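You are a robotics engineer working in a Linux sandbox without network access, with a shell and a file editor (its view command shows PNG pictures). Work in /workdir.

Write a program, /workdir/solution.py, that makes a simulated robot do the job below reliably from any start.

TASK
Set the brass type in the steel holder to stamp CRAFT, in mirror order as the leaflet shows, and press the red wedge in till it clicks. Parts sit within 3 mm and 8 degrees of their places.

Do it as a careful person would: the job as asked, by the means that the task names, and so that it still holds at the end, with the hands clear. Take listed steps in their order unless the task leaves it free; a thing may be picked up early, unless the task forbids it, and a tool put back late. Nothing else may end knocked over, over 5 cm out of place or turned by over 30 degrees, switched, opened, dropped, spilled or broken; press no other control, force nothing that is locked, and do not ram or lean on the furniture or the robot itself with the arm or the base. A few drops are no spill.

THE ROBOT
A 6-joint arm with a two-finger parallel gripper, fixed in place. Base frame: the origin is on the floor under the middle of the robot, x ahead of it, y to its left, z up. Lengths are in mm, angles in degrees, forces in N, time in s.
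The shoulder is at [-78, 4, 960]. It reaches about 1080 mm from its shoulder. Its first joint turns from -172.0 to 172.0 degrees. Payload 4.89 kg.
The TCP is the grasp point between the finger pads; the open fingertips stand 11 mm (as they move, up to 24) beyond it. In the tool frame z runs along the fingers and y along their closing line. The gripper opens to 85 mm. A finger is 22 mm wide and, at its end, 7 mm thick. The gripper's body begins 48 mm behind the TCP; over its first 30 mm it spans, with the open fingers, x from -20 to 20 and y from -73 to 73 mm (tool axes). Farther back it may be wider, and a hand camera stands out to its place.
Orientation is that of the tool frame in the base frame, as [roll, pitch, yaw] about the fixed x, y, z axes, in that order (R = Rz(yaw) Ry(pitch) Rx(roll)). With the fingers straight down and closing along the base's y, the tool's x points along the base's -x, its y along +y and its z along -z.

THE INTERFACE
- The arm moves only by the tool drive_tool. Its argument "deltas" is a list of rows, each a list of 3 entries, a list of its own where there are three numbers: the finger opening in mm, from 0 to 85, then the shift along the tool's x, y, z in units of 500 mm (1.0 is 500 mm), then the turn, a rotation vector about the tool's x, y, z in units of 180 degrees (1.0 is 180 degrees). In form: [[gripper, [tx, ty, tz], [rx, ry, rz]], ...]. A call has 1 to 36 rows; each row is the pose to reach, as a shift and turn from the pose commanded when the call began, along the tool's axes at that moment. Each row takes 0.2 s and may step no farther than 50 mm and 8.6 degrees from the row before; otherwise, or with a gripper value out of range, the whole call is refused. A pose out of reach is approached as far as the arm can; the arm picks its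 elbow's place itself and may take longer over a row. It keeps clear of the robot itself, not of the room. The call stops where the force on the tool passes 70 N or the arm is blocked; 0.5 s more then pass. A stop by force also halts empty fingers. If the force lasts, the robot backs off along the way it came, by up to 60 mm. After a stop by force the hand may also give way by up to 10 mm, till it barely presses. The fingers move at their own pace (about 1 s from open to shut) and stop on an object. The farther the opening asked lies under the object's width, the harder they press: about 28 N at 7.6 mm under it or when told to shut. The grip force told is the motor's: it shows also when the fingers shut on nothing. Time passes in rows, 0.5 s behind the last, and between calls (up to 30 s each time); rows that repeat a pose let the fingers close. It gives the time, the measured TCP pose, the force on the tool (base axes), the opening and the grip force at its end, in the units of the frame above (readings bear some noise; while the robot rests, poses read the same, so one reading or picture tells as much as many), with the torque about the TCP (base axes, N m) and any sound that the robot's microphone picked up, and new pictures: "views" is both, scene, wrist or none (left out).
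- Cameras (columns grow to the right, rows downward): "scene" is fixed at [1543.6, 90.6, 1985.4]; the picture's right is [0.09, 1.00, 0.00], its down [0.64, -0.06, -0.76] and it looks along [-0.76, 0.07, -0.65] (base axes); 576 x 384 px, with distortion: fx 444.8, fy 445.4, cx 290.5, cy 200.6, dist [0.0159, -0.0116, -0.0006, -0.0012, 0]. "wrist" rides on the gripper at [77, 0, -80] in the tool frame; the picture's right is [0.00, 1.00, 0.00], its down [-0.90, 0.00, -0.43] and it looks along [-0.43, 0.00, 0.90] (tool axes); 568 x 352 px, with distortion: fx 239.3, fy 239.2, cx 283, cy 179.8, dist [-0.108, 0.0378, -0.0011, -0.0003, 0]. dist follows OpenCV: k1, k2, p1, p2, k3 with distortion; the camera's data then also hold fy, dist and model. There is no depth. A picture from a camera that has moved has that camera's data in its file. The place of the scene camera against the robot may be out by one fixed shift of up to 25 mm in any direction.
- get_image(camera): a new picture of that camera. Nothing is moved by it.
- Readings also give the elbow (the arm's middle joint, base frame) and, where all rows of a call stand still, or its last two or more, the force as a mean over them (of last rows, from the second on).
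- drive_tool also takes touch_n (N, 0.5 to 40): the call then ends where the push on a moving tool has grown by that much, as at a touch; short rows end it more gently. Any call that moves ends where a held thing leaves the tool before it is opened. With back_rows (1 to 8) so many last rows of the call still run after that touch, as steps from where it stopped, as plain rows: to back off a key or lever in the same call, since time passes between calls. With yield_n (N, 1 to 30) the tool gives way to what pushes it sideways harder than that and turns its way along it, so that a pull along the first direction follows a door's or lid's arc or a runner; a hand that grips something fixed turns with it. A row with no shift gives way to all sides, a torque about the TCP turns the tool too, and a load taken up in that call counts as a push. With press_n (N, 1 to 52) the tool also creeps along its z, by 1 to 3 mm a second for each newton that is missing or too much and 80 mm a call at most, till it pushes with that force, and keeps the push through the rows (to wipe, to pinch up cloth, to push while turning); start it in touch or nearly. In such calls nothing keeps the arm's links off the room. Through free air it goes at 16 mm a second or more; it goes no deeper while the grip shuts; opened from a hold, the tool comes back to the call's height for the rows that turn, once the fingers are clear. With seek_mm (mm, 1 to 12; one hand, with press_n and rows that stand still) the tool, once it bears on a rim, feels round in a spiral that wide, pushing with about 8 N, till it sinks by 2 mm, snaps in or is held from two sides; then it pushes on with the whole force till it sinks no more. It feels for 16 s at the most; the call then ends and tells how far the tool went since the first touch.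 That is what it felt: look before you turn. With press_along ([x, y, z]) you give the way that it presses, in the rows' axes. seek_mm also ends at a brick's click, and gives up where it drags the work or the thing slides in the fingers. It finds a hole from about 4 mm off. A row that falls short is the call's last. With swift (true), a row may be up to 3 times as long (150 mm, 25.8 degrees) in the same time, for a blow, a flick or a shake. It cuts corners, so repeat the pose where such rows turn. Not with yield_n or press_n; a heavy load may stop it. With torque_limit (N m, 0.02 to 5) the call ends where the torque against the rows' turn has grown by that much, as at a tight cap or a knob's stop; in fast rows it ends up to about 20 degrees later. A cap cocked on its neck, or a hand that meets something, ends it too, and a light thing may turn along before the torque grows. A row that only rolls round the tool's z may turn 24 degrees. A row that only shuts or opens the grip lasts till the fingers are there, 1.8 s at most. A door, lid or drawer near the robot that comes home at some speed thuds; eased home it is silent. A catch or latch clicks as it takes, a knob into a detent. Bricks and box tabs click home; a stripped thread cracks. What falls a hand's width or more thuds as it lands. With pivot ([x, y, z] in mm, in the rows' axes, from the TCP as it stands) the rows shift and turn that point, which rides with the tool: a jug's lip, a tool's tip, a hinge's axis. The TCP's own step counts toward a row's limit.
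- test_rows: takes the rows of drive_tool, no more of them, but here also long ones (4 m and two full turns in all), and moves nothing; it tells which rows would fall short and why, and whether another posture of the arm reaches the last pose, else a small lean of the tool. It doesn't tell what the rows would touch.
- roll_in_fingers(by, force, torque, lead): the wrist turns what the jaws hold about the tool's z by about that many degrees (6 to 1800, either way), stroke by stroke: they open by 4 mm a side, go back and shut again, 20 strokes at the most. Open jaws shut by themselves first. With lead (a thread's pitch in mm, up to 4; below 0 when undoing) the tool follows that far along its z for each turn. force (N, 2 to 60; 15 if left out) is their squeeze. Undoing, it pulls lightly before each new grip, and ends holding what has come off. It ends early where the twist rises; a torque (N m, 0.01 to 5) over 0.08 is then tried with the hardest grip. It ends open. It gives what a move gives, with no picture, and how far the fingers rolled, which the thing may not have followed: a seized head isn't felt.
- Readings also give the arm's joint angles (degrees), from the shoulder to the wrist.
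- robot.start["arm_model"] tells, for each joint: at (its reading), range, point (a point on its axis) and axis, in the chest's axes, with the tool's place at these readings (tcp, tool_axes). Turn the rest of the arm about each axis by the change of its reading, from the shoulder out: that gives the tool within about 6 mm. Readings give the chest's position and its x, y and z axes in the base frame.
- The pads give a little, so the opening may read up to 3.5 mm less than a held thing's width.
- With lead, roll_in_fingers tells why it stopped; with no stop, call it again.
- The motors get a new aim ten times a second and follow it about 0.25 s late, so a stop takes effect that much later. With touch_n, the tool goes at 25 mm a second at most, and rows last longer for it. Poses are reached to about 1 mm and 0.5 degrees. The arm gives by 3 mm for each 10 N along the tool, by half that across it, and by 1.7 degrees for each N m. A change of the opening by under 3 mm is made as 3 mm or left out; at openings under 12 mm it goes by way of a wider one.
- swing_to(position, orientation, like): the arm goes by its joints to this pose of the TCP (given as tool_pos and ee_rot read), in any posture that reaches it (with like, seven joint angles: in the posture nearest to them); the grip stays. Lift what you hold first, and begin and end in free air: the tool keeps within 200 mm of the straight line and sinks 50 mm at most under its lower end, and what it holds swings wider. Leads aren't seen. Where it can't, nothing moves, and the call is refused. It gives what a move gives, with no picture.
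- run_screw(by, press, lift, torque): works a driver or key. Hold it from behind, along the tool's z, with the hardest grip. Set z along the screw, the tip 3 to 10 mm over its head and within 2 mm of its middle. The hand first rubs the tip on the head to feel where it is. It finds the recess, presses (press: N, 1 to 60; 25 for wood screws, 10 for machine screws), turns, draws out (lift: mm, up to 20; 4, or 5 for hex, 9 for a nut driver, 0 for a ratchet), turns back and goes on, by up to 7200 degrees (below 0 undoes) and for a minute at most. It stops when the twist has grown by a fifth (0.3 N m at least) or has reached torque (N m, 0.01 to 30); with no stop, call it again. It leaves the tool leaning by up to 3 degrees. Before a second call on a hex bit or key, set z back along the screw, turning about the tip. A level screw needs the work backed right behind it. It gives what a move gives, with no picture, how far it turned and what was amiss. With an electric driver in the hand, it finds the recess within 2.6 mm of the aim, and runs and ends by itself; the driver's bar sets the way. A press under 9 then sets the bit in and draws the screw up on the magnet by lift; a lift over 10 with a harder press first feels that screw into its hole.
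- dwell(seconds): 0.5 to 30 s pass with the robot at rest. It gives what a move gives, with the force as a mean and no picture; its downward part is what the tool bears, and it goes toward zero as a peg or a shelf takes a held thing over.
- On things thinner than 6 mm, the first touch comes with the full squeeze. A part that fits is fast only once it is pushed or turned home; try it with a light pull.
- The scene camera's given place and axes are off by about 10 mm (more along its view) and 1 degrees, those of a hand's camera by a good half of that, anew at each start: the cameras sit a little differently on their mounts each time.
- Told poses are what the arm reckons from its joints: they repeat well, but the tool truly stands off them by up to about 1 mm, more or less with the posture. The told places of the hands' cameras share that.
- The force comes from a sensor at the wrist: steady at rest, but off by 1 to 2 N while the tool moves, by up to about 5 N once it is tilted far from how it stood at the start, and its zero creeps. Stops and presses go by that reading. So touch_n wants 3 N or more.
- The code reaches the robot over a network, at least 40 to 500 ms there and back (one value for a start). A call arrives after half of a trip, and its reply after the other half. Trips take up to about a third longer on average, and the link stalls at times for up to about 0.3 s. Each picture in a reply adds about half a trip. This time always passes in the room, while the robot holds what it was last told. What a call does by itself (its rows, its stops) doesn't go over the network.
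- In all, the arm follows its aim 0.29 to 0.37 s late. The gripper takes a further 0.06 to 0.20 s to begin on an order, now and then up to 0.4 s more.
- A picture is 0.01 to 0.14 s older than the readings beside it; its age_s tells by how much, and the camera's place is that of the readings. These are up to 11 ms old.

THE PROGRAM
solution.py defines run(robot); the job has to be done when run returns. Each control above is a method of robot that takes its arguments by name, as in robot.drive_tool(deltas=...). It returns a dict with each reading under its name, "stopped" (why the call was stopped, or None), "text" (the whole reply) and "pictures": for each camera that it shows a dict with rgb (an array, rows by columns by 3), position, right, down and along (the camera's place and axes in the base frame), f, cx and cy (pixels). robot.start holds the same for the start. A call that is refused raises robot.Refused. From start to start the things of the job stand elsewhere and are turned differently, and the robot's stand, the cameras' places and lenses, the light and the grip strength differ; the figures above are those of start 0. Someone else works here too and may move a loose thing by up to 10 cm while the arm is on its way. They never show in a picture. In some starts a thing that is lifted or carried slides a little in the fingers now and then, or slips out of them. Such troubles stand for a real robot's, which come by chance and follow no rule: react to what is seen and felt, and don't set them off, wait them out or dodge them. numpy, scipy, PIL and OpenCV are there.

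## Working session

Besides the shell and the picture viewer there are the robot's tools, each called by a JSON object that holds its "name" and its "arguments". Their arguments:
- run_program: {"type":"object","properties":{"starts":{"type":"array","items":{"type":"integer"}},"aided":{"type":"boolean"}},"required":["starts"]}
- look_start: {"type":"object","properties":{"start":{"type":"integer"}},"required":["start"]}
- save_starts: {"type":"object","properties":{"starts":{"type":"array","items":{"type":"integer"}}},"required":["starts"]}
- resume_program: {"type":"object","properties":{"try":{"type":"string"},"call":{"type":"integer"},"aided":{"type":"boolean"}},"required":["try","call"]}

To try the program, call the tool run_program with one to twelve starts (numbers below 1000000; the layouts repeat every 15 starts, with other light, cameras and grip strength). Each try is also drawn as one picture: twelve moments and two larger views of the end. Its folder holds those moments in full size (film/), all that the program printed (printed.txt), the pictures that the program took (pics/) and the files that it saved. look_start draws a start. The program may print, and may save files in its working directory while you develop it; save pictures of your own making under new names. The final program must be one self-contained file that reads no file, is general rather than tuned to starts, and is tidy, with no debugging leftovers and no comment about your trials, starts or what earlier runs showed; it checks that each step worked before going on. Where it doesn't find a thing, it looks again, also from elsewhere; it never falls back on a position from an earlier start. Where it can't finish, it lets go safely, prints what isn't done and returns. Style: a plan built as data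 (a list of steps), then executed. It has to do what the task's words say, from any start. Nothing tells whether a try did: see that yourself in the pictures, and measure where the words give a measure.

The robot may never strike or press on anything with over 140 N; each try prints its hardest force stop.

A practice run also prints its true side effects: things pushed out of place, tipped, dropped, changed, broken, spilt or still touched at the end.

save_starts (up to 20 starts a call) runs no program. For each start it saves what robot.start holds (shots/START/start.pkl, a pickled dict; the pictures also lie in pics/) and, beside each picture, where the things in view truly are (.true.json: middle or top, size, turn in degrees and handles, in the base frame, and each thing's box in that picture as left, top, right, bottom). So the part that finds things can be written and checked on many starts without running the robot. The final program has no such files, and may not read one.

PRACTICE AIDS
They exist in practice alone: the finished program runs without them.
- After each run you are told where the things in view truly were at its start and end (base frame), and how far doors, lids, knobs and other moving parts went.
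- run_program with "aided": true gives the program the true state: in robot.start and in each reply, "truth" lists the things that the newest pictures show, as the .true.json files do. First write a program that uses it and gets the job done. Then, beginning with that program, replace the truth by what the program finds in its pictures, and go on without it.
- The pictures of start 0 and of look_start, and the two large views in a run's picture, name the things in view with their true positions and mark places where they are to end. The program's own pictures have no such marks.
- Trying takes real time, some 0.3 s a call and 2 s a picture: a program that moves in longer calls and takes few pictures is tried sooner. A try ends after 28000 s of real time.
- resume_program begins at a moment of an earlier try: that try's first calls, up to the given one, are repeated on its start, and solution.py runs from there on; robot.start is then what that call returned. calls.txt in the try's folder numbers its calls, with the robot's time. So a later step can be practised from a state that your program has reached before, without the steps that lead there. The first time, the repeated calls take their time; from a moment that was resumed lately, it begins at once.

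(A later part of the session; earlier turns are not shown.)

```bash
cd /workdir && cat dev/51_eye.py; cat dev/30_holder.py
```

```text
# ---------------------------------------------------------------- finding the things

CALIBRATION_VIEWS = [(-135, 0, 150, 0), (-45, 20, 150, 0), (45, 0, 150, 0), (135, 20, 150, 0),
                     (90, -15, 200, 20), (0, 0, 220, 15), (-90, -15, 200, 20)]


def middle_of(parts):
    return np.mean([part.pose[:3, 3] for part in parts], 0)


def views_of(pairs):
    return list(dict.fromkeys(itertools.chain(*pairs)))


class Eye:
    """Keeps the model of the bench up to date with the camera on the hand."""

    def __init__(self, robot, pilot):
        self.robot, self.pilot, self.arm = robot, pilot, pilot.arm
        self.lens = inverse(self.arm.pose) @ View(robot.start["pictures"]["wrist"]).told
        self.mount = np.zeros(6)

    @property
    def bench(self):
        return self.pilot.bench

    def snap(self):
        view = View(self.robot.get_image(camera="wrist")["pictures"]["wrist"], self.mount, gap=self.arm.gap)
        view.tool = self.arm.pose = view.told @ inverse(self.lens)
        if self.pilot.held:
            self.pilot.held.pose = self.pilot.load
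        return view

    def look(self, target, yaw=None, lean=0, distance=170, high=10, play=30):
        """A picture of a point, so many degrees above the middle, from about this side; None if there is no such place."""
        if yaw is None:
            yaw, play = yaw_and_swing(self.arm.aim)[0], 180
        gap = self.arm.gap if self.pilot.held else OPEN
        changes = itertools.product(range(-play, play + 1, 15), (0, -12, 12, -24, 24), (0, 40))
        for spin, tip, back in sorted(changes, key=lambda change: np.abs(change) @ (1, 3, 2)):
            hand = hanging(yaw + spin, lean + tip)
            camera = hand @ self.lens @ turn(x=high)
            pose = shift(*(target - (distance + back) * camera[:3, 2] - camera[:3, 3])) @ hand
            if self.arm.reaches(pose, 20) and self.pilot.clearance(pose, gap, self.pilot.held, True) > 8:
                self.pilot.travel(pose, OPEN)
                return self.snap()
        return None

    def overviews(self, point):
        """Sets of pictures from higher up: first round a point, then round all the bench."""
        inward = self.arm.outward(self.bench.middle)[0] + 180
        ring = [self.bench.middle + 150 * bearing(inward + angle) for angle in range(45, 360, 90)]
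        for targets in ([point], ring):
            views = [self.look(target, inward + side, 10, 260, 8, 60) for side in (70, -70) for target in targets]
            yield [view for view in views if view]

    # The first survey

    def survey(self):
        """Finds the bench with the type on it, measures the camera's place, and notes where everything lies."""
        areas = likely_areas(View(self.robot.get_image(camera="scene")["pictures"]["scene"]), self.arm)
        azimuth = self.arm.outward(tool_pose(self.robot.start)[:3, 3])[0]
        around = [self.arm.foot * [1, 1, 0] + 750 * bearing(azimuth + side) + USUAL_HEIGHT * UP for side in (0, 40, -40)]
        for area in areas[:1] + around + areas[1:]:
            pairs = self.sweep(area)
            letters = self.chart(pairs, [], area) if pairs else []
            if 0 < len(letters) < 4:
                pairs += self.sweep(middle_of(letters))
                letters = self.chart(pairs, [], middle_of(letters))
            if len(letters) > 1:
                break
        else:
            raise Trouble("the type is not to be seen")
        close, height = self.calibrate(letters)
        self.chart(pairs, close, middle_of(letters), height)
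        views = views_of(pairs)
        self.locate_holder(views)
        wedge = self.bench.parts[WEDGE]
        for point in self.leads(wedge, views, self.bench.middle)[:1]:
            wedge.pose = shift(*point) @ turn(y=90)

    def sweep(self, area):
        """Pairs of pictures from high up, to both sides of a point. The camera leads, to see what lies ahead."""
        azimuth, radius = self.arm.outward(area)
        middle = self.arm.foot * [1, 1, 0] + np.clip(radius, 600, 740) * bearing(azimuth) + (USUAL_HEIGHT + 250) * UP
        self.pilot.go(self.arm.within_reach(shift(z=max(0, middle[2] - self.arm.aim[2, 3])) @ self.arm.aim, 25), 0)
        while abs(spin := azimuth - self.arm.outward(self.arm.aim[:3, 3])[0]) > 45:
            self.pilot.go(shift(*self.arm.foot) @ turn(z=30 * np.sign(spin)) @ shift(*-self.arm.foot) @ self.arm.aim)
        pairs = []
        for side in (90, -90):
            views, tall = [], np.zeros((0, 3))
            for offset in (-40, 40, 120, 200):
                station = middle + offset * bearing(azimuth + side)
                pose = self.arm.within_reach(shift(*station) @ hanging(azimuth + side, 10), 25)
                if not self.arm.reaches(pose) or (np.linalg.norm((tall - station)[:, :2], axis=1) < 110).sum() > 100:
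                    break
                self.pilot.go(pose)
                views.append(self.snap())
                if len(views) > 1:
                    points = relief(*views[-2:])
                    tall = points[points[:, 2] > middle[2] - 60]
            pairs += zip(views, views[1:])
        return pairs

    def chart(self, pairs, close, middle, height=None):
        """Builds the model of the bench from the pictures. Returns the letters of the word that they show."""
        points, views = np.concatenate([relief(*pair) for pair in pairs]), views_of(pairs) + close
        if height is None:
            near = np.exp(-((points - middle)[:, :2] ** 2).sum(1) / 170 ** 2)
            counts, heights = np.histogram(points[:, 2], USUAL_HEIGHT + np.arange(-200, 150, 4), weights=near)
            height = heights[ndimage.gaussian_filter1d(np.float32(counts), 2).argmax()]
        self.pilot.bench = bench = Bench(np.r_[middle[:2], height], height, points, self.arm.foot)
        seen = [(view, *fit) for view in views for fit in find_letters(view, height + TYPE_HEIGHT)
                if not bench.is_print(fit[1][:3, 3])]
        for _, letter, near, _ in seen:
            same = [(view, pose, match) for view, name, pose, match in seen
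                    if name == letter and norm((pose - near)[:3, 3]) < 35]
            pose, miss = triangulate(same)
            if len(same) > 1 and miss < 18 and abs(pose[2, 3] - height) < 50:
                part = bench.parts[letter]
                part.sure = miss < 5 and abs(part.foot(pose) - height) < 5
                part.pose = part.resting(pose, height) if part.sure else pose
                bench.adopt(part.pose, part.size)
        bench.chart()
        return [bench.parts[letter] for letter in WORD if bench.parts[letter].pose is not None]

    def calibrate(self, letters):
        """Looks at the letters from all round and fits the camera's place. Returns the views and the bench's height."""
        for part in sorted(letters, key=lambda part: abs(self.arm.outward(part.pose[:3, 3])[1] - 680)):
            face = (part.pose @ FACE)[:3, 3]
            inward = self.arm.outward(face)[0] + 180
            views = [view for yaw, *stance in CALIBRATION_VIEWS if (view := self.look(face, inward + yaw, *stance))]
            height, scatter = face[2], np.inf
            for least in (0.78, 0.86):
                sightings = [(view, letter, view.project((pose @ FACE)[:3, 3])) for view in views
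                             for letter, pose, _ in find_letters(view, height, least=least)
                             if letter in WORD and not self.bench.is_print(pose[:3, 3])]
                if len(views) >= 5 and len(sightings) >= 10:
                    height, scatter = fit_mount(sightings, height)
            if scatter < 0.7:
                return views, height - TYPE_HEIGHT
            self.mount[:] = 0
        raise Trouble("the pictures of the type do not agree")

    # The holder

    def locate_holder(self, views=()):
        """Measures the holder where it was, else wherever these or wider pictures show something like it."""
        bench, old = self.bench, self.bench.holder
        if old is not None and self.measure_holder(old):
            return
        for views in itertools.chain([views], self.overviews(bench.middle if old is None else old[:3, 3])):
            for pose in find_holders(views, bench.height + HOLDER[2], Grid(bench.middle, 400, 2.0)) if views else []:
                backwards = old is not None and pose[:3, 0] @ old[:3, 0] < 0
                if not bench.is_print(pose[:3, 3]) and self.measure_holder(pose @ turn(z=180 * backwards)):
                    return
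        raise Trouble("the holder is not to be seen")

    def measure_holder(self, pose):
        """Looks at the holder near this pose from both ends and notes its place. Returns whether it is there."""
        views = [self.look(pose[:3, 3], heading(pose[:3, 0]) + end, 0, 175, 12) for end in (0, 180)]
        views = [view for view in views if view] or [self.look(pose[:3, 3])]
        if views[0] is None:
            return False
        pose, share = fit_holder(views, pose, self.bench.screens())
        if share > 0.5:
            self.bench.move_holder(pose)
            self.bench.adopt(pose @ shift(z=-HOLDER[2] / 2), HOLDER)
            self.bench.chart()
        return share > 0.5

    def confirm_holder(self, view):
        """Whether a picture shows the holder in its place. Its long edges, which show best, are fitted anew."""
        pose, share = fit_holder([view], self.bench.holder, self.bench.screens(), (3, 2, 1.25), (0, 2, 0, 0, 0, 2))
        if share > 0.42:
            self.bench.move_holder(pose)
        return share > 0.42

    def holder_stayed(self):
        """Measures the holder anew. Returns whether it is still in its place."""
        old = self.bench.holder
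        self.locate_holder()
        change = inverse(old) @ self.bench.holder
        return norm(change[:3, 3]) < 2 and norm(rotvec(change)) < 2

    # The loose parts

    def leads(self, part, views, near):
        """Points where the pictures show something like the part, the likeliest first."""
        bench, points = self.bench, []
        for view in views:
            points += [(point, 1) for point in blobs(view, part, bench.height + 10, bench.screens(part))]
            if part.name != WEDGE:
                points += [(pose[:3, 3], 4) for rise in (0, 18)
                           for letter, pose, _ in find_letters(view, bench.height + TYPE_HEIGHT + rise) if letter == part.name]
        points = [(point, weight) for point, weight in points if norm(point - bench.middle) < 500 and not bench.is_print(point)]
        ranks = [norm(point - near) - 60 * min(4, sum(w for p, w in points if norm(p - point) < 20)) for point, _ in points]
        chosen = []
        for k in np.argsort(ranks):
            if all(norm(points[k][0] - point) > 25 for point in chosen):
                chosen.append(points[k][0])
        return chosen

    def locate(self, part):
        """Finds out where and how the part lies: where it was, else wherever wider pictures lead."""
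        last = self.bench.middle if part.pose is None else part.pose[:3, 3]
        if part.pose is not None and self.examine(part, last):
            return
        for views in self.overviews(np.r_[last[:2], self.bench.height]):
            for view in views:
                self.refresh(view, part)
            if any(self.examine(part, point) for point in self.leads(part, views, last)[:4]):
                return
        raise Trouble(f"{part.name} is not to be seen")

    def examine(self, part, point):
        """Looks for the part near a point, from several sides, and notes its pose. Returns whether it is there."""
        bench, glyphs, patches, yaw = self.bench, [], [], None
        for spin in (0, 120, -120):
            view = self.look(point) if yaw is None else self.look(point, yaw + spin, play=45)
            if view is None:
                continue
            if yaw is None:
                yaw = yaw_and_swing(view.tool)[0]
            fits = [fit for rise in (0, 18) if part.name != WEDGE
                    for fit in find_letters(view, bench.height + TYPE_HEIGHT + rise, point, 50, 0.78) if fit[0] == part.name]
            near = [p for p in blobs(view, part, point[2], bench.screens(part)) if norm(p - point) < 45]
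            if fits:
                glyphs.append((view, *max(fits, key=lambda fit: fit[2])[1:]))
            if near:
                patches.append((view, min(near, key=lambda p: norm(p - point))))
            if glyphs or patches:
                point = glyphs[-1][1][:3, 3] if glyphs else patches[-1][1]
            elif spin:
                return False
        pose = self.read_glyph(part, glyphs) if len(glyphs) > 1 else None
        if pose is None and len(patches) > 1:
            pose = self.read_outline(part, *map(list, zip(*patches)))
        if pose is None:
            return False
        part.pose, part.sure = part.steadied(pose, bench.height), True
        bench.adopt(part.pose, part.size)
        bench.chart()
        return True

    def read_glyph(self, part, glyphs):
        """The pose of a letter whose glyph shows in several pictures, or None."""
        pose, miss = triangulate(glyphs)
        pose, match = fit_letter([view for view, _, _ in glyphs], part.name, pose, FREE)
        return pose if miss < 4 and match > 0.85 else None

    def read_outline(self, part, views, points):
        """The pose of a part from its outline in these pictures and in low ones of its sides, or None."""
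        middle, miss = crossing(views, points)
        if miss > 10 or not -5 < middle[2] - self.bench.height < 70:
            return None
        part.pose = guess_pose([self.outline(part, view, middle) for view in views], middle)
        middle = part.pose[:3, 3]
        sides = [self.look(middle, heading((part.pose @ quarter)[:3, 0]), -18, 125, 0, 15)
                 for quarter in part.quarters(part.pose)]
        views += [view for view in sides if view]
        misfits = [self.outline(part, view, middle) for view in views]
        pose = guess_pose(misfits, middle)
        pose, misfit = fit_outline(misfits, pose if part.name == WEDGE else turn_to_glyph(views, part.name, pose), FREE)
        return pose if misfit < 0.2 else None

    def outline(self, part, view, middle):
        hidden = () if part is self.pilot.held else (self.bench.screens(part), self.bench.rim(middle))
        return outline_misfit(view, part, middle, *hidden)

    def refit(self, part, view, pose, slack=LEVEL, yaw=0.0):
        """The part's pose in a picture, near the expected one, or None if it isn't there."""
        if part.shows_glyph(pose, view):
            pose, match = fit_letter([view], part.name, pose, slack, yaw)
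            return pose if match > 0.8 else None
        pose, misfit = fit_outline([self.outline(part, view, pose[:3, 3])], pose, slack, yaw)
        return pose if misfit < 0.2 else None

    def refresh(self, view, without=None):
        """Notes the loose parts that a picture shows away from where they were."""
        bench = self.bench
        found = [(bench.parts[letter], pose) for letter, pose, _ in find_letters(view, bench.height + TYPE_HEIGHT, least=0.9)]
        wedge = bench.parts[WEDGE]
        if wedge.pose is not None and view.sees(wedge.pose[:3, 3]):
            last = wedge.pose[:3, 3]
            points = sorted(blobs(view, wedge, last[2]), key=lambda point: norm(point - last))
            found += [(wedge, shift(*(point - last)) @ wedge.pose) for point in points[:1] if norm(point - last) < 130]
        for part, pose in found:
            moved = part.pose is None or norm((pose - part.pose)[:2, 3]) > 22
            if moved and part not in (without, self.pilot.held, *bench.seated) and not bench.is_print(pose[:3, 3]):
                if sample(view.shown(bench.screens(part)), view.project([(pose @ FACE)[:3, 3]]))[0] > 0.5:
                    part.pose, part.sure = pose, False


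# ---------------------------------------------------------------- the holder
# Its frame lies in the middle of its top, with x along the slot towards the word's first letter.

HOLDER = np.array([131.0, 60.0, 24.0])
SLOT_LENGTH, SLOT_DEPTH, SEAM = 103.0, 10.0, 11.9


@functools.lru_cache(maxsize=None)
def holder_edges():
    """Points on the lines of the holder's top, their normals, and whether each is a seam or an outline."""
    x, y = HOLDER[:2] / 2
    lines = [(0, y, x - 3, False), (1, x, y - 3, False), (0, SEAM, x - 3, True), (1, SLOT_LENGTH / 2 + 0.6, 9, True)]
    edges = [(np.roll([along, side * offset], axis), np.roll([0, side], axis), seam)
             for axis, offset, half, seam in lines for side in (1, -1) for along in np.linspace(-half, half, int(half / 2))]
    points, normals, seams = map(np.array, zip(*edges))
    return np.c_[points, np.zeros(len(edges))], np.c_[normals, np.zeros(len(edges))], seams


def find_holders(views, height, grid):
    """Likely poses of the holder with its top at this height, best first."""
    tensor, count = np.zeros((grid.count, grid.count, 3), np.float32), 0
    for view in views:
        image, covered = grid.plan(view, cv2.GaussianBlur(np.sqrt(view.rgb + 4), (0, 0), 0.7), height)
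        covered = cv2.erode(np.uint8(covered), np.ones((5, 5)))
        gx, gy = cv2.Sobel(image, -1, 1, 0) / 8, cv2.Sobel(image, -1, 0, 1) / 8
        moments = np.stack([(gx * gx).mean(-1), (gx * gy).mean(-1), (gy * gy).mean(-1)], -1)
        moments = cv2.GaussianBlur(moments, (0, 0), 0.8)
        tensor += moments / (moments[..., :1] + moments[..., 2:] + 0.03) * covered[..., None]
        count = count + covered
    tensor /= np.maximum(count, 1.5)[..., None]
    points, normals, seams = holder_edges()
    kinds = 2 * seams + (normals[:, 0] != 0)
    patch, yaws, scores = Grid((0, 0), 40 * grid.cell, grid.cell), np.arange(0, 180, 4), []
    for yaw in yaws:
        c, s = bearing(2 * yaw)[:2]
        lengthwise = -c * (tensor[..., 0] - tensor[..., 2]) - 2 * s * tensor[..., 1]
        score = 1
        for kind, sign, weight in ((0, 1, 0.35), (1, -1, 0.2), (2, 1, 0.35), (3, -1, 0.1)):
            for side in (1, -1):
                chosen = points[(kinds == kind) & (normals.sum(1) == side)]
                kernel = np.zeros((patch.count, patch.count), np.float32)
                kernel[tuple(np.int32(np.round(patch.index(place(turn(z=yaw), chosen)))).T[::-1])] = 1 / len(chosen)
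                score = score * np.maximum(cv2.filter2D(np.float32(sign * lengthwise), -1, kernel), 0.03) ** (weight / 2)
        scores.append(score)
    best, found = np.max(scores, 0), []
    for _ in range(4):
        row, column = np.unravel_index(best.argmax(), best.shape)
        yaw = yaws[np.argmax([score[row, column] for score in scores])]
        found.append(shift(*grid.point(row, column, height)) @ turn(z=yaw))
        cv2.circle(best, (int(column), int(row)), int(30 / grid.cell), 0, -1)
    return found


def edge_sightings(view, pose, reach, blocks):
    """The lines of the holder's top that should show, and where the picture has them: index, point and weight."""
    points, normals, seams = holder_edges()
    offsets, along = np.arange(-reach - 2, reach + 2.01, 0.25), np.cross(normals, UP)
    strips = (points[:, None, None] + normals[:, None, None] * offsets[:, None]
              + along[:, None, None] * np.arange(-2.0, 2.1)[:, None, None])
    pixels = view.project(place(pose, strips))
    profiles = sample(np.sqrt(view.rgb + 4), pixels).mean(1)
    step = np.linalg.norm(profiles[:, 11:-5] - profiles[:, 5:-11], axis=-1) / 1.7
    grey = profiles.mean(-1)
    groove = np.minimum(grey[:, 2:-14], grey[:, 14:-2]) - grey[:, 8:-8]
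    strength = ndimage.gaussian_filter1d(np.where(seams[:, None], groove, step), 1.0, axis=1)
    peaks = strength >= 0.8 * strength.max(1, keepdims=True)
    offset = (peaks * offsets[8:-8]).sum(1) / np.maximum(peaks.sum(1), 1)
    weight = np.clip(strength.max(1) / 0.5 - 0.3, 0, 1)
    index = np.flatnonzero(sample(view.shown(blocks), pixels).min((1, 2)) > 0.5)
    return index, place(pose, points + normals * offset[:, None])[index], weight[index]


def fit_holder(views, pose, blocks, reaches=(6, 4, 2, 1.25), slack=(5, 5, 0, 0, 0, 5)):
    """The holder's pose that fits its lines best, and the share of the lines that the pictures bear out."""
    points, normals, _ = holder_edges()
    for reach in reaches:
        index, seen, weight = map(np.concatenate, zip(*(edge_sightings(view, pose, reach, blocks) for view in views)))

        def errors(at):
            return ((place(inverse(at), seen) - points[index]) * normals[index]).sum(1)

        pose = fit_pose(lambda at: 4 * weight * reach * np.tanh(2 * errors(at) / reach), pose, slack, heading(pose[:3, 0]))
    return pose, (weight * (np.abs(errors(pose)) < 0.8)).sum() / max(len(index), 0.4 * len(points))
```

```bash
cd /workdir && cat dev/appendix.py | head -120; ls runs | tail -12; grep -n "Could not" runs/020_start49/printed.txt; grep -n "lower\|Could" runs/020_start49/dev.log | tail -30
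```

```text
# ---- development logging (not part of the final program)
import pickle as _pk, time as _time, traceback as _tb
_F=open('dev.log','w'); _T={}; _V=[]; _J=[]
np.set_printoptions(suppress=True,precision=1,linewidth=170)
def _log(*a):
    print('%6.1f'%(_J[0].arm.reply['t'] if _J else 0),*a,file=_F,flush=True)
def _tn(n): return 'locking wedge' if n==WEDGE else 'type holder' if n=='holder' else 'letter %s type'%n.lower()
def _fmt(x):
    if isinstance(x,np.ndarray) and x.shape==(4,4): return '[%s yaw %.1f tilt %.1f]'%(x[:3,3],heading(x[:3,0]),tilt(x))
    if isinstance(x,Part): return x.name
    if isinstance(x,Grasp): return 'G(%s w%.0f c%.1f dn%d)'%(_fmt(x.pose),x.width,x.cost,x.lean)
    if isinstance(x,View): return 'v%s'%getattr(x,'n','?')
    if isinstance(x,(float,np.floating)): return '%.2f'%x
    if isinstance(x,(list,tuple)): return '('+', '.join(map(_fmt,x[:4]))+('..' if len(x)>4 else '')+')'
    return str(x)[:60]
_D=[0]
def _trace(owner,name,args=True,result=True,after=None):
    f=getattr(owner,name) if owner else globals()[name]
    def g(*a,**k):
        b=a[1:] if owner else a
        head='  '*_D[0]+name+(' '+' '.join(map(_fmt,b)) if args else ''); _D[0]+=1
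        if owner is Job: _log(head,'...')
        try: r=f(*a,**k)
        except BaseException as e:
            _log(head,'RAISED',repr(e)[:150]); raise
        finally: _D[0]-=1
        if owner is not Job or after: _log(head,'->',_fmt(r) if result else '',after(a,r) if after else '')
        return r
    setattr(owner,name,g) if owner else globals().__setitem__(name,g)
    return g
def _truth(n):
    t=_T.get(_tn(n)); return 'TRUE %s yaw %s tilt %s'%(t['centre'],t['yaw'],t['tilt']) if t else ''
_init=Job.__init__
def _i(self,robot):
    _init(self,robot); _J[:]=[self]; gi=robot.get_image
    class _R:
        def __getattr__(s,n): return getattr(robot,n)
        def get_image(s,**k):
            o=gi(**k)
            for t in o.get('truth') or []: _T[t['name']]=t
            return o
    self.eye.robot=_R()
Job.__init__=_i
_snap=Eye.snap
def _s(self):
    p0=self.arm.pose; v=_snap(self); v.n=len(_V); b=self.bench
    d=(inverse(p0)@v.tool)
    if norm(d[:3,3])>2.5: _log('DRIFT v%d'%v.n,d[:3,3],rotvec(d))
    _V.append(None if len(_V)>260 else dict(rgb=np.uint8(v.rgb),told=v.told,focal=v.focal,centre=v.centre,dist=v.dist,tool=v.tool,gap=v.gap,truth=dict(_T),t=self.arm.reply['t']))
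    return v
Eye.snap=_s
_trace(Eye,'look')
_trace(Eye,'chart',False,True,lambda a,r:'h %.1f'%a[0].bench.height)
_trace(Eye,'calibrate',False,True,lambda a,r:str(a[0].mount))
_trace(None,'fit_mount',False)
_trace(None,'fit_holder',False,True,lambda a,r:_truth('holder'))
_trace(None,'guess_pose',False)
_trace(Eye,'examine',True,True,lambda a,r:_fmt(a[1].pose)+_truth(a[1].name))
_trace(Eye,'leads'); _trace(Eye,'locate'); _trace(Eye,'locate_holder',False)
_trace(Eye,'read_glyph',False)
_last={}
def _keep(name):
    f=globals()[name]
    def g(*a,**k):
        r=f(*a,**k); _last['q']=r[1]; return r
    globals()[name]=g
_keep('fit_letter'); _keep('fit_outline')
_refit=Eye.refit
def _r(self,part,view,pose,*a):
    r=_refit(self,part,view,pose,*a); e=None if r is None else inverse(pose)@r
    _log('  '*_D[0]+'refit',part.name,_fmt(view),'hand' if a else '','q %.3f'%_last['q'],None if r is None else (e[:3,3],rotvec(e)),_fmt(r),_truth(part.name)); return r
Eye.refit=_r
_trace(Hand,'pick',True,True,lambda a,r:'gap %.1f'%a[0].arm.gap); _trace(Hand,'transfer',False); _trace(Hand,'set_aside',False); _trace(Hand,'fetch',False)
_trace(Pilot,'feel',True,True,lambda a,r:'%s F %s'%(a[0].arm.pose[:3,3],a[0].arm.reply['ft_force'])+(' slot %s'%_J[0].slot_place(a[0].held,a[0].load) if a[0].held else ''))
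_call=Arm._call
def _c(self,rows,options):
    r=_call(self,rows,options)
    if r and not ('force' in r and 'touch_n' in options): _log('STOP',r,_fmt(rows[-1]),'bend %.1f'%self.posture(rows[-1])[1])
    if self.reply.get('heard'): _log('HEARD',self.reply['heard'])
    return r
Arm._call=_c
for _n in ('lower','recover','gauge'): _trace(Job,_n)
PLAN=[replace(s,action=_trace(Job,s.action.__name__) if s.arguments in ((),('C',)) else getattr(Job,s.action.__name__)) for s in PLAN]
_run=run
def run(robot):
    t0=_time.process_time()
    try: _run(robot)
    except Exception: _tb.print_exc(file=_F); print(_tb.format_exc()[-600:])
    finally:
        _log('cpu %.0f'%(_time.process_time()-t0))
        _pk.dump((_V,_J[0].eye.mount,_J[0].bench and _J[0].bench.height),open('views.pkl','wb'))
019_start31
019_start33
019_start34
019_start41
020_start45
020_start46
020_start47
020_start48
020_start49
020_start50
020_start52
020_start53
1:Could not set F: F slipped out of the fingers.
2:Could not put the wedge in: wedge does not go into the slot.
3:Could not set T: T slipped out of the fingers.
4:Could not set T: T slipped out of the fingers.
54: 233.6   lower 36.30 ...
63: 264.0   lower -36.30 ...
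94: 370.8   lower 36.70 ...
112: 415.4   lower 18.40 ...
130: 462.9   lower -1.30 ...
191: 625.9   lower -18.05 ...
212: 669.3   lower -32.70 ...
248: 765.9   lower -43.85 True ...
258: 791.0   lower -43.85 True RAISED Trouble('wedge does not go into the slot')
315: 901.7   lower -18.05 ...
371:1015.4   lower -32.70 ...
373:1017.2   lower -32.70 RAISED Trouble('T slipped out of the fingers')
398:1063.5   lower -32.70 ...
434:1152.1   lower -43.98 True ...
```

```bash
cd /workdir && sed -n 225,290p runs/020_start49/dev.log | cut -c1-220; sed -n 428,450p runs/020_start49/dev.log | cut -c1-220
```

```text
 698.1     refit A v89  q 0.970 (array([ 0.2, -0.3,  0. ]), array([ 0. ,  0. , -0.3])) [[365.1 850.4 766. ] yaw 101.7 tilt 0.0] TRUE [366.0, 849.0, 766.0] yaw 102.0 tilt 0
 698.1     refit F v89  q 0.977 (array([ 0.3, -0.3,  0. ]), array([ 0. ,  0. , -0.3])) [[368.5 834.1 766. ] yaw 101.7 tilt 0.0] TRUE [370.0, 833.0, 766.0] yaw 102.0 tilt 0
 698.1     refit T v89  q 0.976 (array([ 0.4, -0.4,  0. ]), array([ 0. ,  0. , -0.9])) [[371.6 819.9 766. ] yaw 101.1 tilt 0.0] TRUE [373.0, 819.0, 766.0] yaw 102.0 tilt 0
 698.1 put_wedge  ...
 700.0         look [400.  712.4 755.8] -> v90 
 704.7         look [399.3 713.8 755.8] 42.08 -> v91 
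 713.1         look [399.6 710.3 755.8] -197.92 -> v92 
 713.1         guess_pose -> [[400.6 711.9 754.4] yaw 149.6 tilt 0.3] 
 716.2         look [400.6 711.9 754.4] 149.59 -18 125 0 15 -> v93 
 720.1         look [400.6 711.9 754.4] -120.41 -18 125 0 15 -> v94 
 723.9         look [400.6 711.9 754.4] -30.41 -18 125 0 15 -> v95 
 732.7         look [400.6 711.9 754.4] 59.59 -18 125 0 15 -> v96 
 732.7         guess_pose -> [[400.7 711.9 754.3] yaw 150.4 tilt 0.3] 
 732.7       examine wedge [400.  712.4 755.8] -> True [[400.7 711.9 755.5] yaw 150.4 tilt 0.0]TRUE [402.0, 710.0, 755.0] yaw 150.0 tilt 0
 732.7     locate wedge -> None 
 743.9       refit wedge v97  q 0.009 (array([-0.2,  0. ,  0. ]), array([ 0. ,  0. , -0.4])) [[400.9 711.7 755.5] yaw 150.0 tilt 0.0] TRUE [402.0, 710.0, 755.0] yaw 150.0 tilt 0
 747.7       refit wedge v98  q 0.006 (array([-0.4, -0.2,  0. ]), array([0. , 0. , 0.1])) [[401.3 711.7 755.5] yaw 150.1 tilt 0.0] TRUE [402.0, 710.0, 755.0] yaw 150.0 tilt 0
 749.2       refit wedge v99  q 0.005 (array([-0.1,  0. ,  0. ]), array([ 0. ,  0. , -0.3])) [[401.4 711.6 755.5] yaw 149.8 tilt 0.0] TRUE [402.0, 710.0, 755.0] yaw 150.0 tilt 0
 754.0     pick wedge G([[-4.5 -0.  24.6] yaw 180.0 tilt 180.0] w21 c0.4 dn0) -> True gap 21.3
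 754.0   fetch -> None 
 754.0   gauge  ...
 756.3     fit_holder -> ([[366.  845.6 764.5] yaw 101.8 tilt 0.0], 0.63) TRUE [367.0, 844.0, 752.0] yaw 102.0 tilt 0
 764.5     feel [ -0.  -0. -14.] 3.00 0.60 -> True [379.6 784.1 803.9] F [-0.6, 0.0, 0.0] slot [-58.4  -0.8  10. ]
 765.9   lower -43.85 True ...
 767.2     fit_holder -> ([[366.  845.6 764.5] yaw 101.8 tilt 0.0], 0.58) TRUE [367.0, 844.0, 752.0] yaw 102.0 tilt 0
 767.2     refit wedge v101 hand q 0.010 (array([ 1. ,  0.8, -2.8]), array([-0. ,  2.1,  0. ])) [[374.9 805.6 809.2] yaw 101.7 tilt 2.0] TRUE [376.0, 803.0, 811.0] yaw 101.0 tilt 0
 767.2     refit wedge v101 hand q 0.012 (array([-1.4,  1.1,  0. ]), array([-0.,  0.,  0.])) [[375.1 803.2 812.1] yaw 101.7 tilt 0.2] TRUE [376.0, 803.0, 811.0] yaw 101.0 tilt 0
 774.1     feel [ -0.9  -0.6 -13.9] 4.00 2.50 -> False [376.8 798.8 808.5] F [-0.8, -0.7, -0.6] slot [-44.8  -0.   14.6]
 779.2     feel [ -0.  -0. -11.] 4.00 1.20 -> True [376.5 799.3 803.4] F [-1.0, -3.0, -0.1] slot [-44.5   0.2   9.4]
 783.3     fit_holder -> ([[366.  845.6 764.5] yaw 101.7 tilt 0.0], 0.61) TRUE [367.0, 844.0, 752.0] yaw 102.0 tilt 0
 783.3     refit wedge v102 hand q 0.011 (array([ 1. , -0.1, -1.3]), array([0. , 1.3, 0. ])) [[375.2 805.7 810.1] yaw 101.7 tilt 1.4] TRUE [377.0, 805.0, 811.0] yaw 101.0 tilt 0
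 783.3     refit wedge v102 hand q 0.011 (array([-0.1,  0. , -0. ]), array([ 0.,  0., -0.])) [[375.3 804.6 811.5] yaw 101.7 tilt 0.3] TRUE [377.0, 805.0, 811.0] yaw 101.0 tilt 0
 789.4     feel [  0.6  -0.5 -14.3] 4.00 2.50 -> True [375.  799.5 817.2] F [-0.6, 0.4, 0.4] slot [-43.9   1.6  23.3]
 791.0   lower -43.85 True RAISED Trouble('wedge does not go into the slot')
 791.0 put_wedge  RAISED Trouble('wedge does not go into the slot')
 791.0 recover  ...
 792.5   put_by  ...
 805.4       feel [ -0.  -0. -18.] -> True [322.1 683.1 780.2] F [-1.1, -0.3, -0.4] slot [-151.5   72.8  -13.7]
 810.1     set_aside -> None 
 812.6     look [366.  845.6 764.5] 101.69 0 175 12 -> v104 
 819.8     look [366.  845.6 764.5] 281.69 0 175 12 -> v105 
 819.8     fit_holder -> ([[365.6 845.7 764.5] yaw 102.0 tilt 0.0], 0.93) TRUE [367.0, 844.0, 752.0] yaw 102.0 tilt 0
 819.8   locate_holder -> None 
 827.1   look [365.6 845.7 764.5] 102.00 0 150 8 105 -> v106 
 827.1   fit_holder -> ([[365.7 845.7 764.5] yaw 102.0 tilt 0.0], 0.81) TRUE [367.0, 844.0, 752.0] yaw 102.0 tilt 0
 827.1   refit C v106  q 0.985 (array([ 0.2, -0.4,  0. ]), array([ 0.,  0., -0.])) [[357.1 887.8 766. ] yaw 102.0 tilt 0.0] TRUE [358.0, 887.0, 766.0] yaw 102.0 tilt 0
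 827.1   refit R v106  q 0.982 (array([0.7, 0.4, 0. ]), array([ 0. ,  0. , -0.3])) [[360.1 870.2 766. ] yaw 101.7 tilt 0.0] TRUE [362.0, 869.0, 766.0] yaw 102.0 tilt 0
 827.1   refit A v106  q 0.980 (array([ 0.7, -0.4,  0. ]), array([ 0. ,  0. , -0.2])) [[365.  851.1 766. ] yaw 101.8 tilt 0.0] TRUE [366.0, 849.0, 766.0] yaw 102.0 tilt 0
 827.1   refit F v106  q 0.971 (array([-3.4, -0.3,  0. ]), array([0., 0., 1.])) [[369.1 830.6 766. ] yaw 102.9 tilt 0.0] TRUE [371.0, 829.0, 766.0] yaw 102.0 tilt 0
 827.1   refit T v106  q 0.035 None None TRUE [373.0, 814.0, 766.0] yaw 103.0 tilt 0
 828.9   look [365.7 845.7 764.5] 101.98 0 170 8 105 -> v107 
 828.9   fit_holder -> ([[365.7 845.7 764.5] yaw 102.0 tilt 0.0], 0.93) TRUE [367.0, 844.0, 752.0] yaw 102.0 tilt 0
 828.9   refit C v107  q 0.986 (array([ 0.2, -0.5,  0. ]), array([ 0. ,  0. , -0.7])) [[357.2 887.8 766. ] yaw 101.3 tilt 0.0] TRUE [358.0, 887.0, 766.0] yaw 102.0 tilt 0
 828.9   refit R v107  q 0.983 (array([0.6, 0.3, 0. ]), array([ 0. ,  0. , -0.2])) [[360.2 870.1 766. ] yaw 101.8 tilt 0.0] TRUE [362.0, 869.0, 766.0] yaw 102.0 tilt 0
 828.9   refit A v107  q 0.951 (array([ 0.5, -0.5,  0. ]), array([ 0.,  0., -0.])) [[365.  850.9 766. ] yaw 102.0 tilt 0.0] TRUE [366.0, 849.0, 766.0] yaw 102.0 tilt 0
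 828.9   refit F v107  q 0.971 (array([-3.6, -0.4,  0. ]), array([0. , 0. , 0.4])) [[369.3 830.5 766. ] yaw 102.3 tilt 0.0] TRUE [371.0, 829.0, 766.0] yaw 102.0 tilt 0
 828.9   refit T v107  q 0.897 (array([-4.,  0.,  0.]), array([0. , 0. , 6.5])) [[372.  815.7 766. ] yaw 108.5 tilt 0.0] TRUE [373.0, 814.0, 766.0] yaw 103.0 tilt 0
 830.6   look [365.7 845.7 764.5] 101.99 0 190 8 105 -> v108 
 830.6   fit_holder -> ([[365.5 845.7 764.5] yaw 102.0 tilt 0.0], 0.89) TRUE [367.0, 844.0, 752.0] yaw 102.0 tilt 0
 830.6   refit C v108  q 0.985 (array([ 0.2, -0.4,  0. ]), array([ 0. ,  0. , -0.5])) [[356.9 887.7 766. ] yaw 101.5 tilt 0.0] TRUE [358.0, 887.0, 766.0] yaw 102.0 tilt 0
 830.6   refit R v108  q 0.981 (array([0.6, 0.3, 0. ]), array([ 0. ,  0. , -0.5])) [[359.9 870.1 766. ] yaw 101.5 tilt 0.0] TRUE [362.0, 869.0, 766.0] yaw 102.0 tilt 0
 830.6   refit A v108  q 0.894 (array([ 0.6, -0.5,  0. ]), array([ 0. ,  0. , -0.6])) [[364.9 851.  766. ] yaw 101.4 tilt 0.0] TRUE [366.0, 849.0, 766.0] yaw 102.0 tilt 0
 830.6   refit F v108  q 0.955 (array([-3.7, -0.3,  0. ]), array([0. , 0. , 0.4])) [[369.  830.3 766. ] yaw 102.4 tilt 0.0] TRUE [371.0, 829.0, 766.0] yaw 102.0 tilt 0
 830.6   refit T v108  q 0.178 None None TRUE [373.0, 814.0, 766.0] yaw 103.0 tilt 0
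 830.6 set_letter F ...
 832.4         look [371.3 820.  766. ] -> v109 
1135.6       refit wedge v157  q 0.005 (array([-0. , -0.1,  0. ]), array([ 0. ,  0. , -0.1])) [[326.4 681.5 755.5] yaw 149.8 tilt 0.0] TRUE [327.0, 681.0, 755.0] yaw -30.0 tilt 0
1140.2     pick wedge G([[-4.5 -0.  24.6] yaw 180.0 tilt 180.0] w21 c0.4 dn0) -> True gap 21.3
1140.2   fetch -> None 
1140.2   gauge  ...
1142.5     fit_holder -> ([[365.8 845.7 764.5] yaw 101.9 tilt 0.0], 0.57) TRUE [367.0, 844.0, 752.0] yaw 102.0 tilt 0
1150.8     feel [ -0.  -0. -14.] 3.00 0.60 -> True [379.1 783.9 804.2] F [-0.6, 0.3, 0.0] slot [-58.2  -0.3  10. ]
1152.1   lower -43.98 True ...
1153.4     fit_holder -> ([[365.8 845.7 764.5] yaw 102.1 tilt 0.0], 0.53) TRUE [367.0, 844.0, 752.0] yaw 102.0 tilt 0
1153.4     refit wedge v159 hand q 0.005 (array([ 0.6,  0.7, -3. ]), array([0. , 2.7, 0. ])) [[374.3 804.5 808.5] yaw 101.8 tilt 2.5] TRUE [376.0, 802.0, 811.0] yaw -79.0 tilt 0
1153.4     refit wedge v159 hand q 0.006 (array([-1.9,  1. ,  0. ]), array([ 0., -0.,  0.])) [[374.6 801.9 811.6] yaw 101.8 tilt 0.3] TRUE [376.0, 802.0, 811.0] yaw -79.0 tilt 0
1160.1     feel [  0.4   0.3 -13.5] 4.00 2.50 -> False [378.  799.7 809.4] F [-0.6, -3.6, 0.2] slot [-44.5  -1.2  15.2]
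1165.1     feel [ -0.  -0. -11.] 4.00 1.20 -> True [376.6 799.5 803.4] F [-0.6, -0.7, -0.7] slot [-44.6   0.1   9.1]
1173.5     feel [ -0.   -0.  -12.1] 9.00 0.80 -> False [376.4 799.1 795.1] F [-2.4, -7.2, 6.3] slot [-45.    0.4   0.8]
1179.0   check_row  ...
1185.6     look [365.8 845.7 764.5] 102.09 0 150 8 105 -> v160 
1185.6     fit_holder -> ([[365.6 845.7 764.5] yaw 102.1 tilt 0.0], 0.98) TRUE [367.0, 845.0, 752.0] yaw 102.0 tilt 0
1185.6     refit C v160  q 0.985 (array([ 0.3, -0.4,  0. ]), array([ 0. ,  0. , -0.2])) [[357.  887.8 766. ] yaw 101.9 tilt 0.0] TRUE [358.0, 887.0, 766.0] yaw 102.0 tilt 0
1185.6     refit R v160  q 0.979 (array([0.8, 0.5, 0. ]), array([ 0. ,  0. , -0.4])) [[359.9 870.3 766. ] yaw 101.7 tilt 0.0] TRUE [361.0, 869.0, 766.0] yaw 102.0 tilt 0
1185.6     refit A v160  q 0.978 (array([ 0.8, -0.3,  0. ]), array([ 0. ,  0. , -0.5])) [[364.8 851.1 766. ] yaw 101.6 tilt 0.0] TRUE [366.0, 850.0, 766.0] yaw 102.0 tilt 0
1185.6     refit F v160  q 0.914 (array([1. , 0.2, 0. ]), array([ 0. ,  0. , -0.5])) [[367.8 834.9 766. ] yaw 101.6 tilt 0.0] TRUE [369.0, 833.0, 766.0] yaw 102.0 tilt 0
1185.6     refit T v160  q 0.969 (array([1., 0., 0.]), array([ 0. ,  0. , -0.5])) [[371.  820.6 766. ] yaw 101.6 tilt 0.0] TRUE [373.0, 819.0, 766.0] yaw 102.0 tilt 0
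1185.6     refit wedge v160  q 0.006 (array([ 1. , -0.1,  0. ]), array([0., 0., 0.])) [[374.6 804.3 770.1] yaw 102.1 tilt 0.0] TRUE [376.0, 802.0, 770.0] yaw -78.0 tilt 0
1185.6 press_wedge  ...
```

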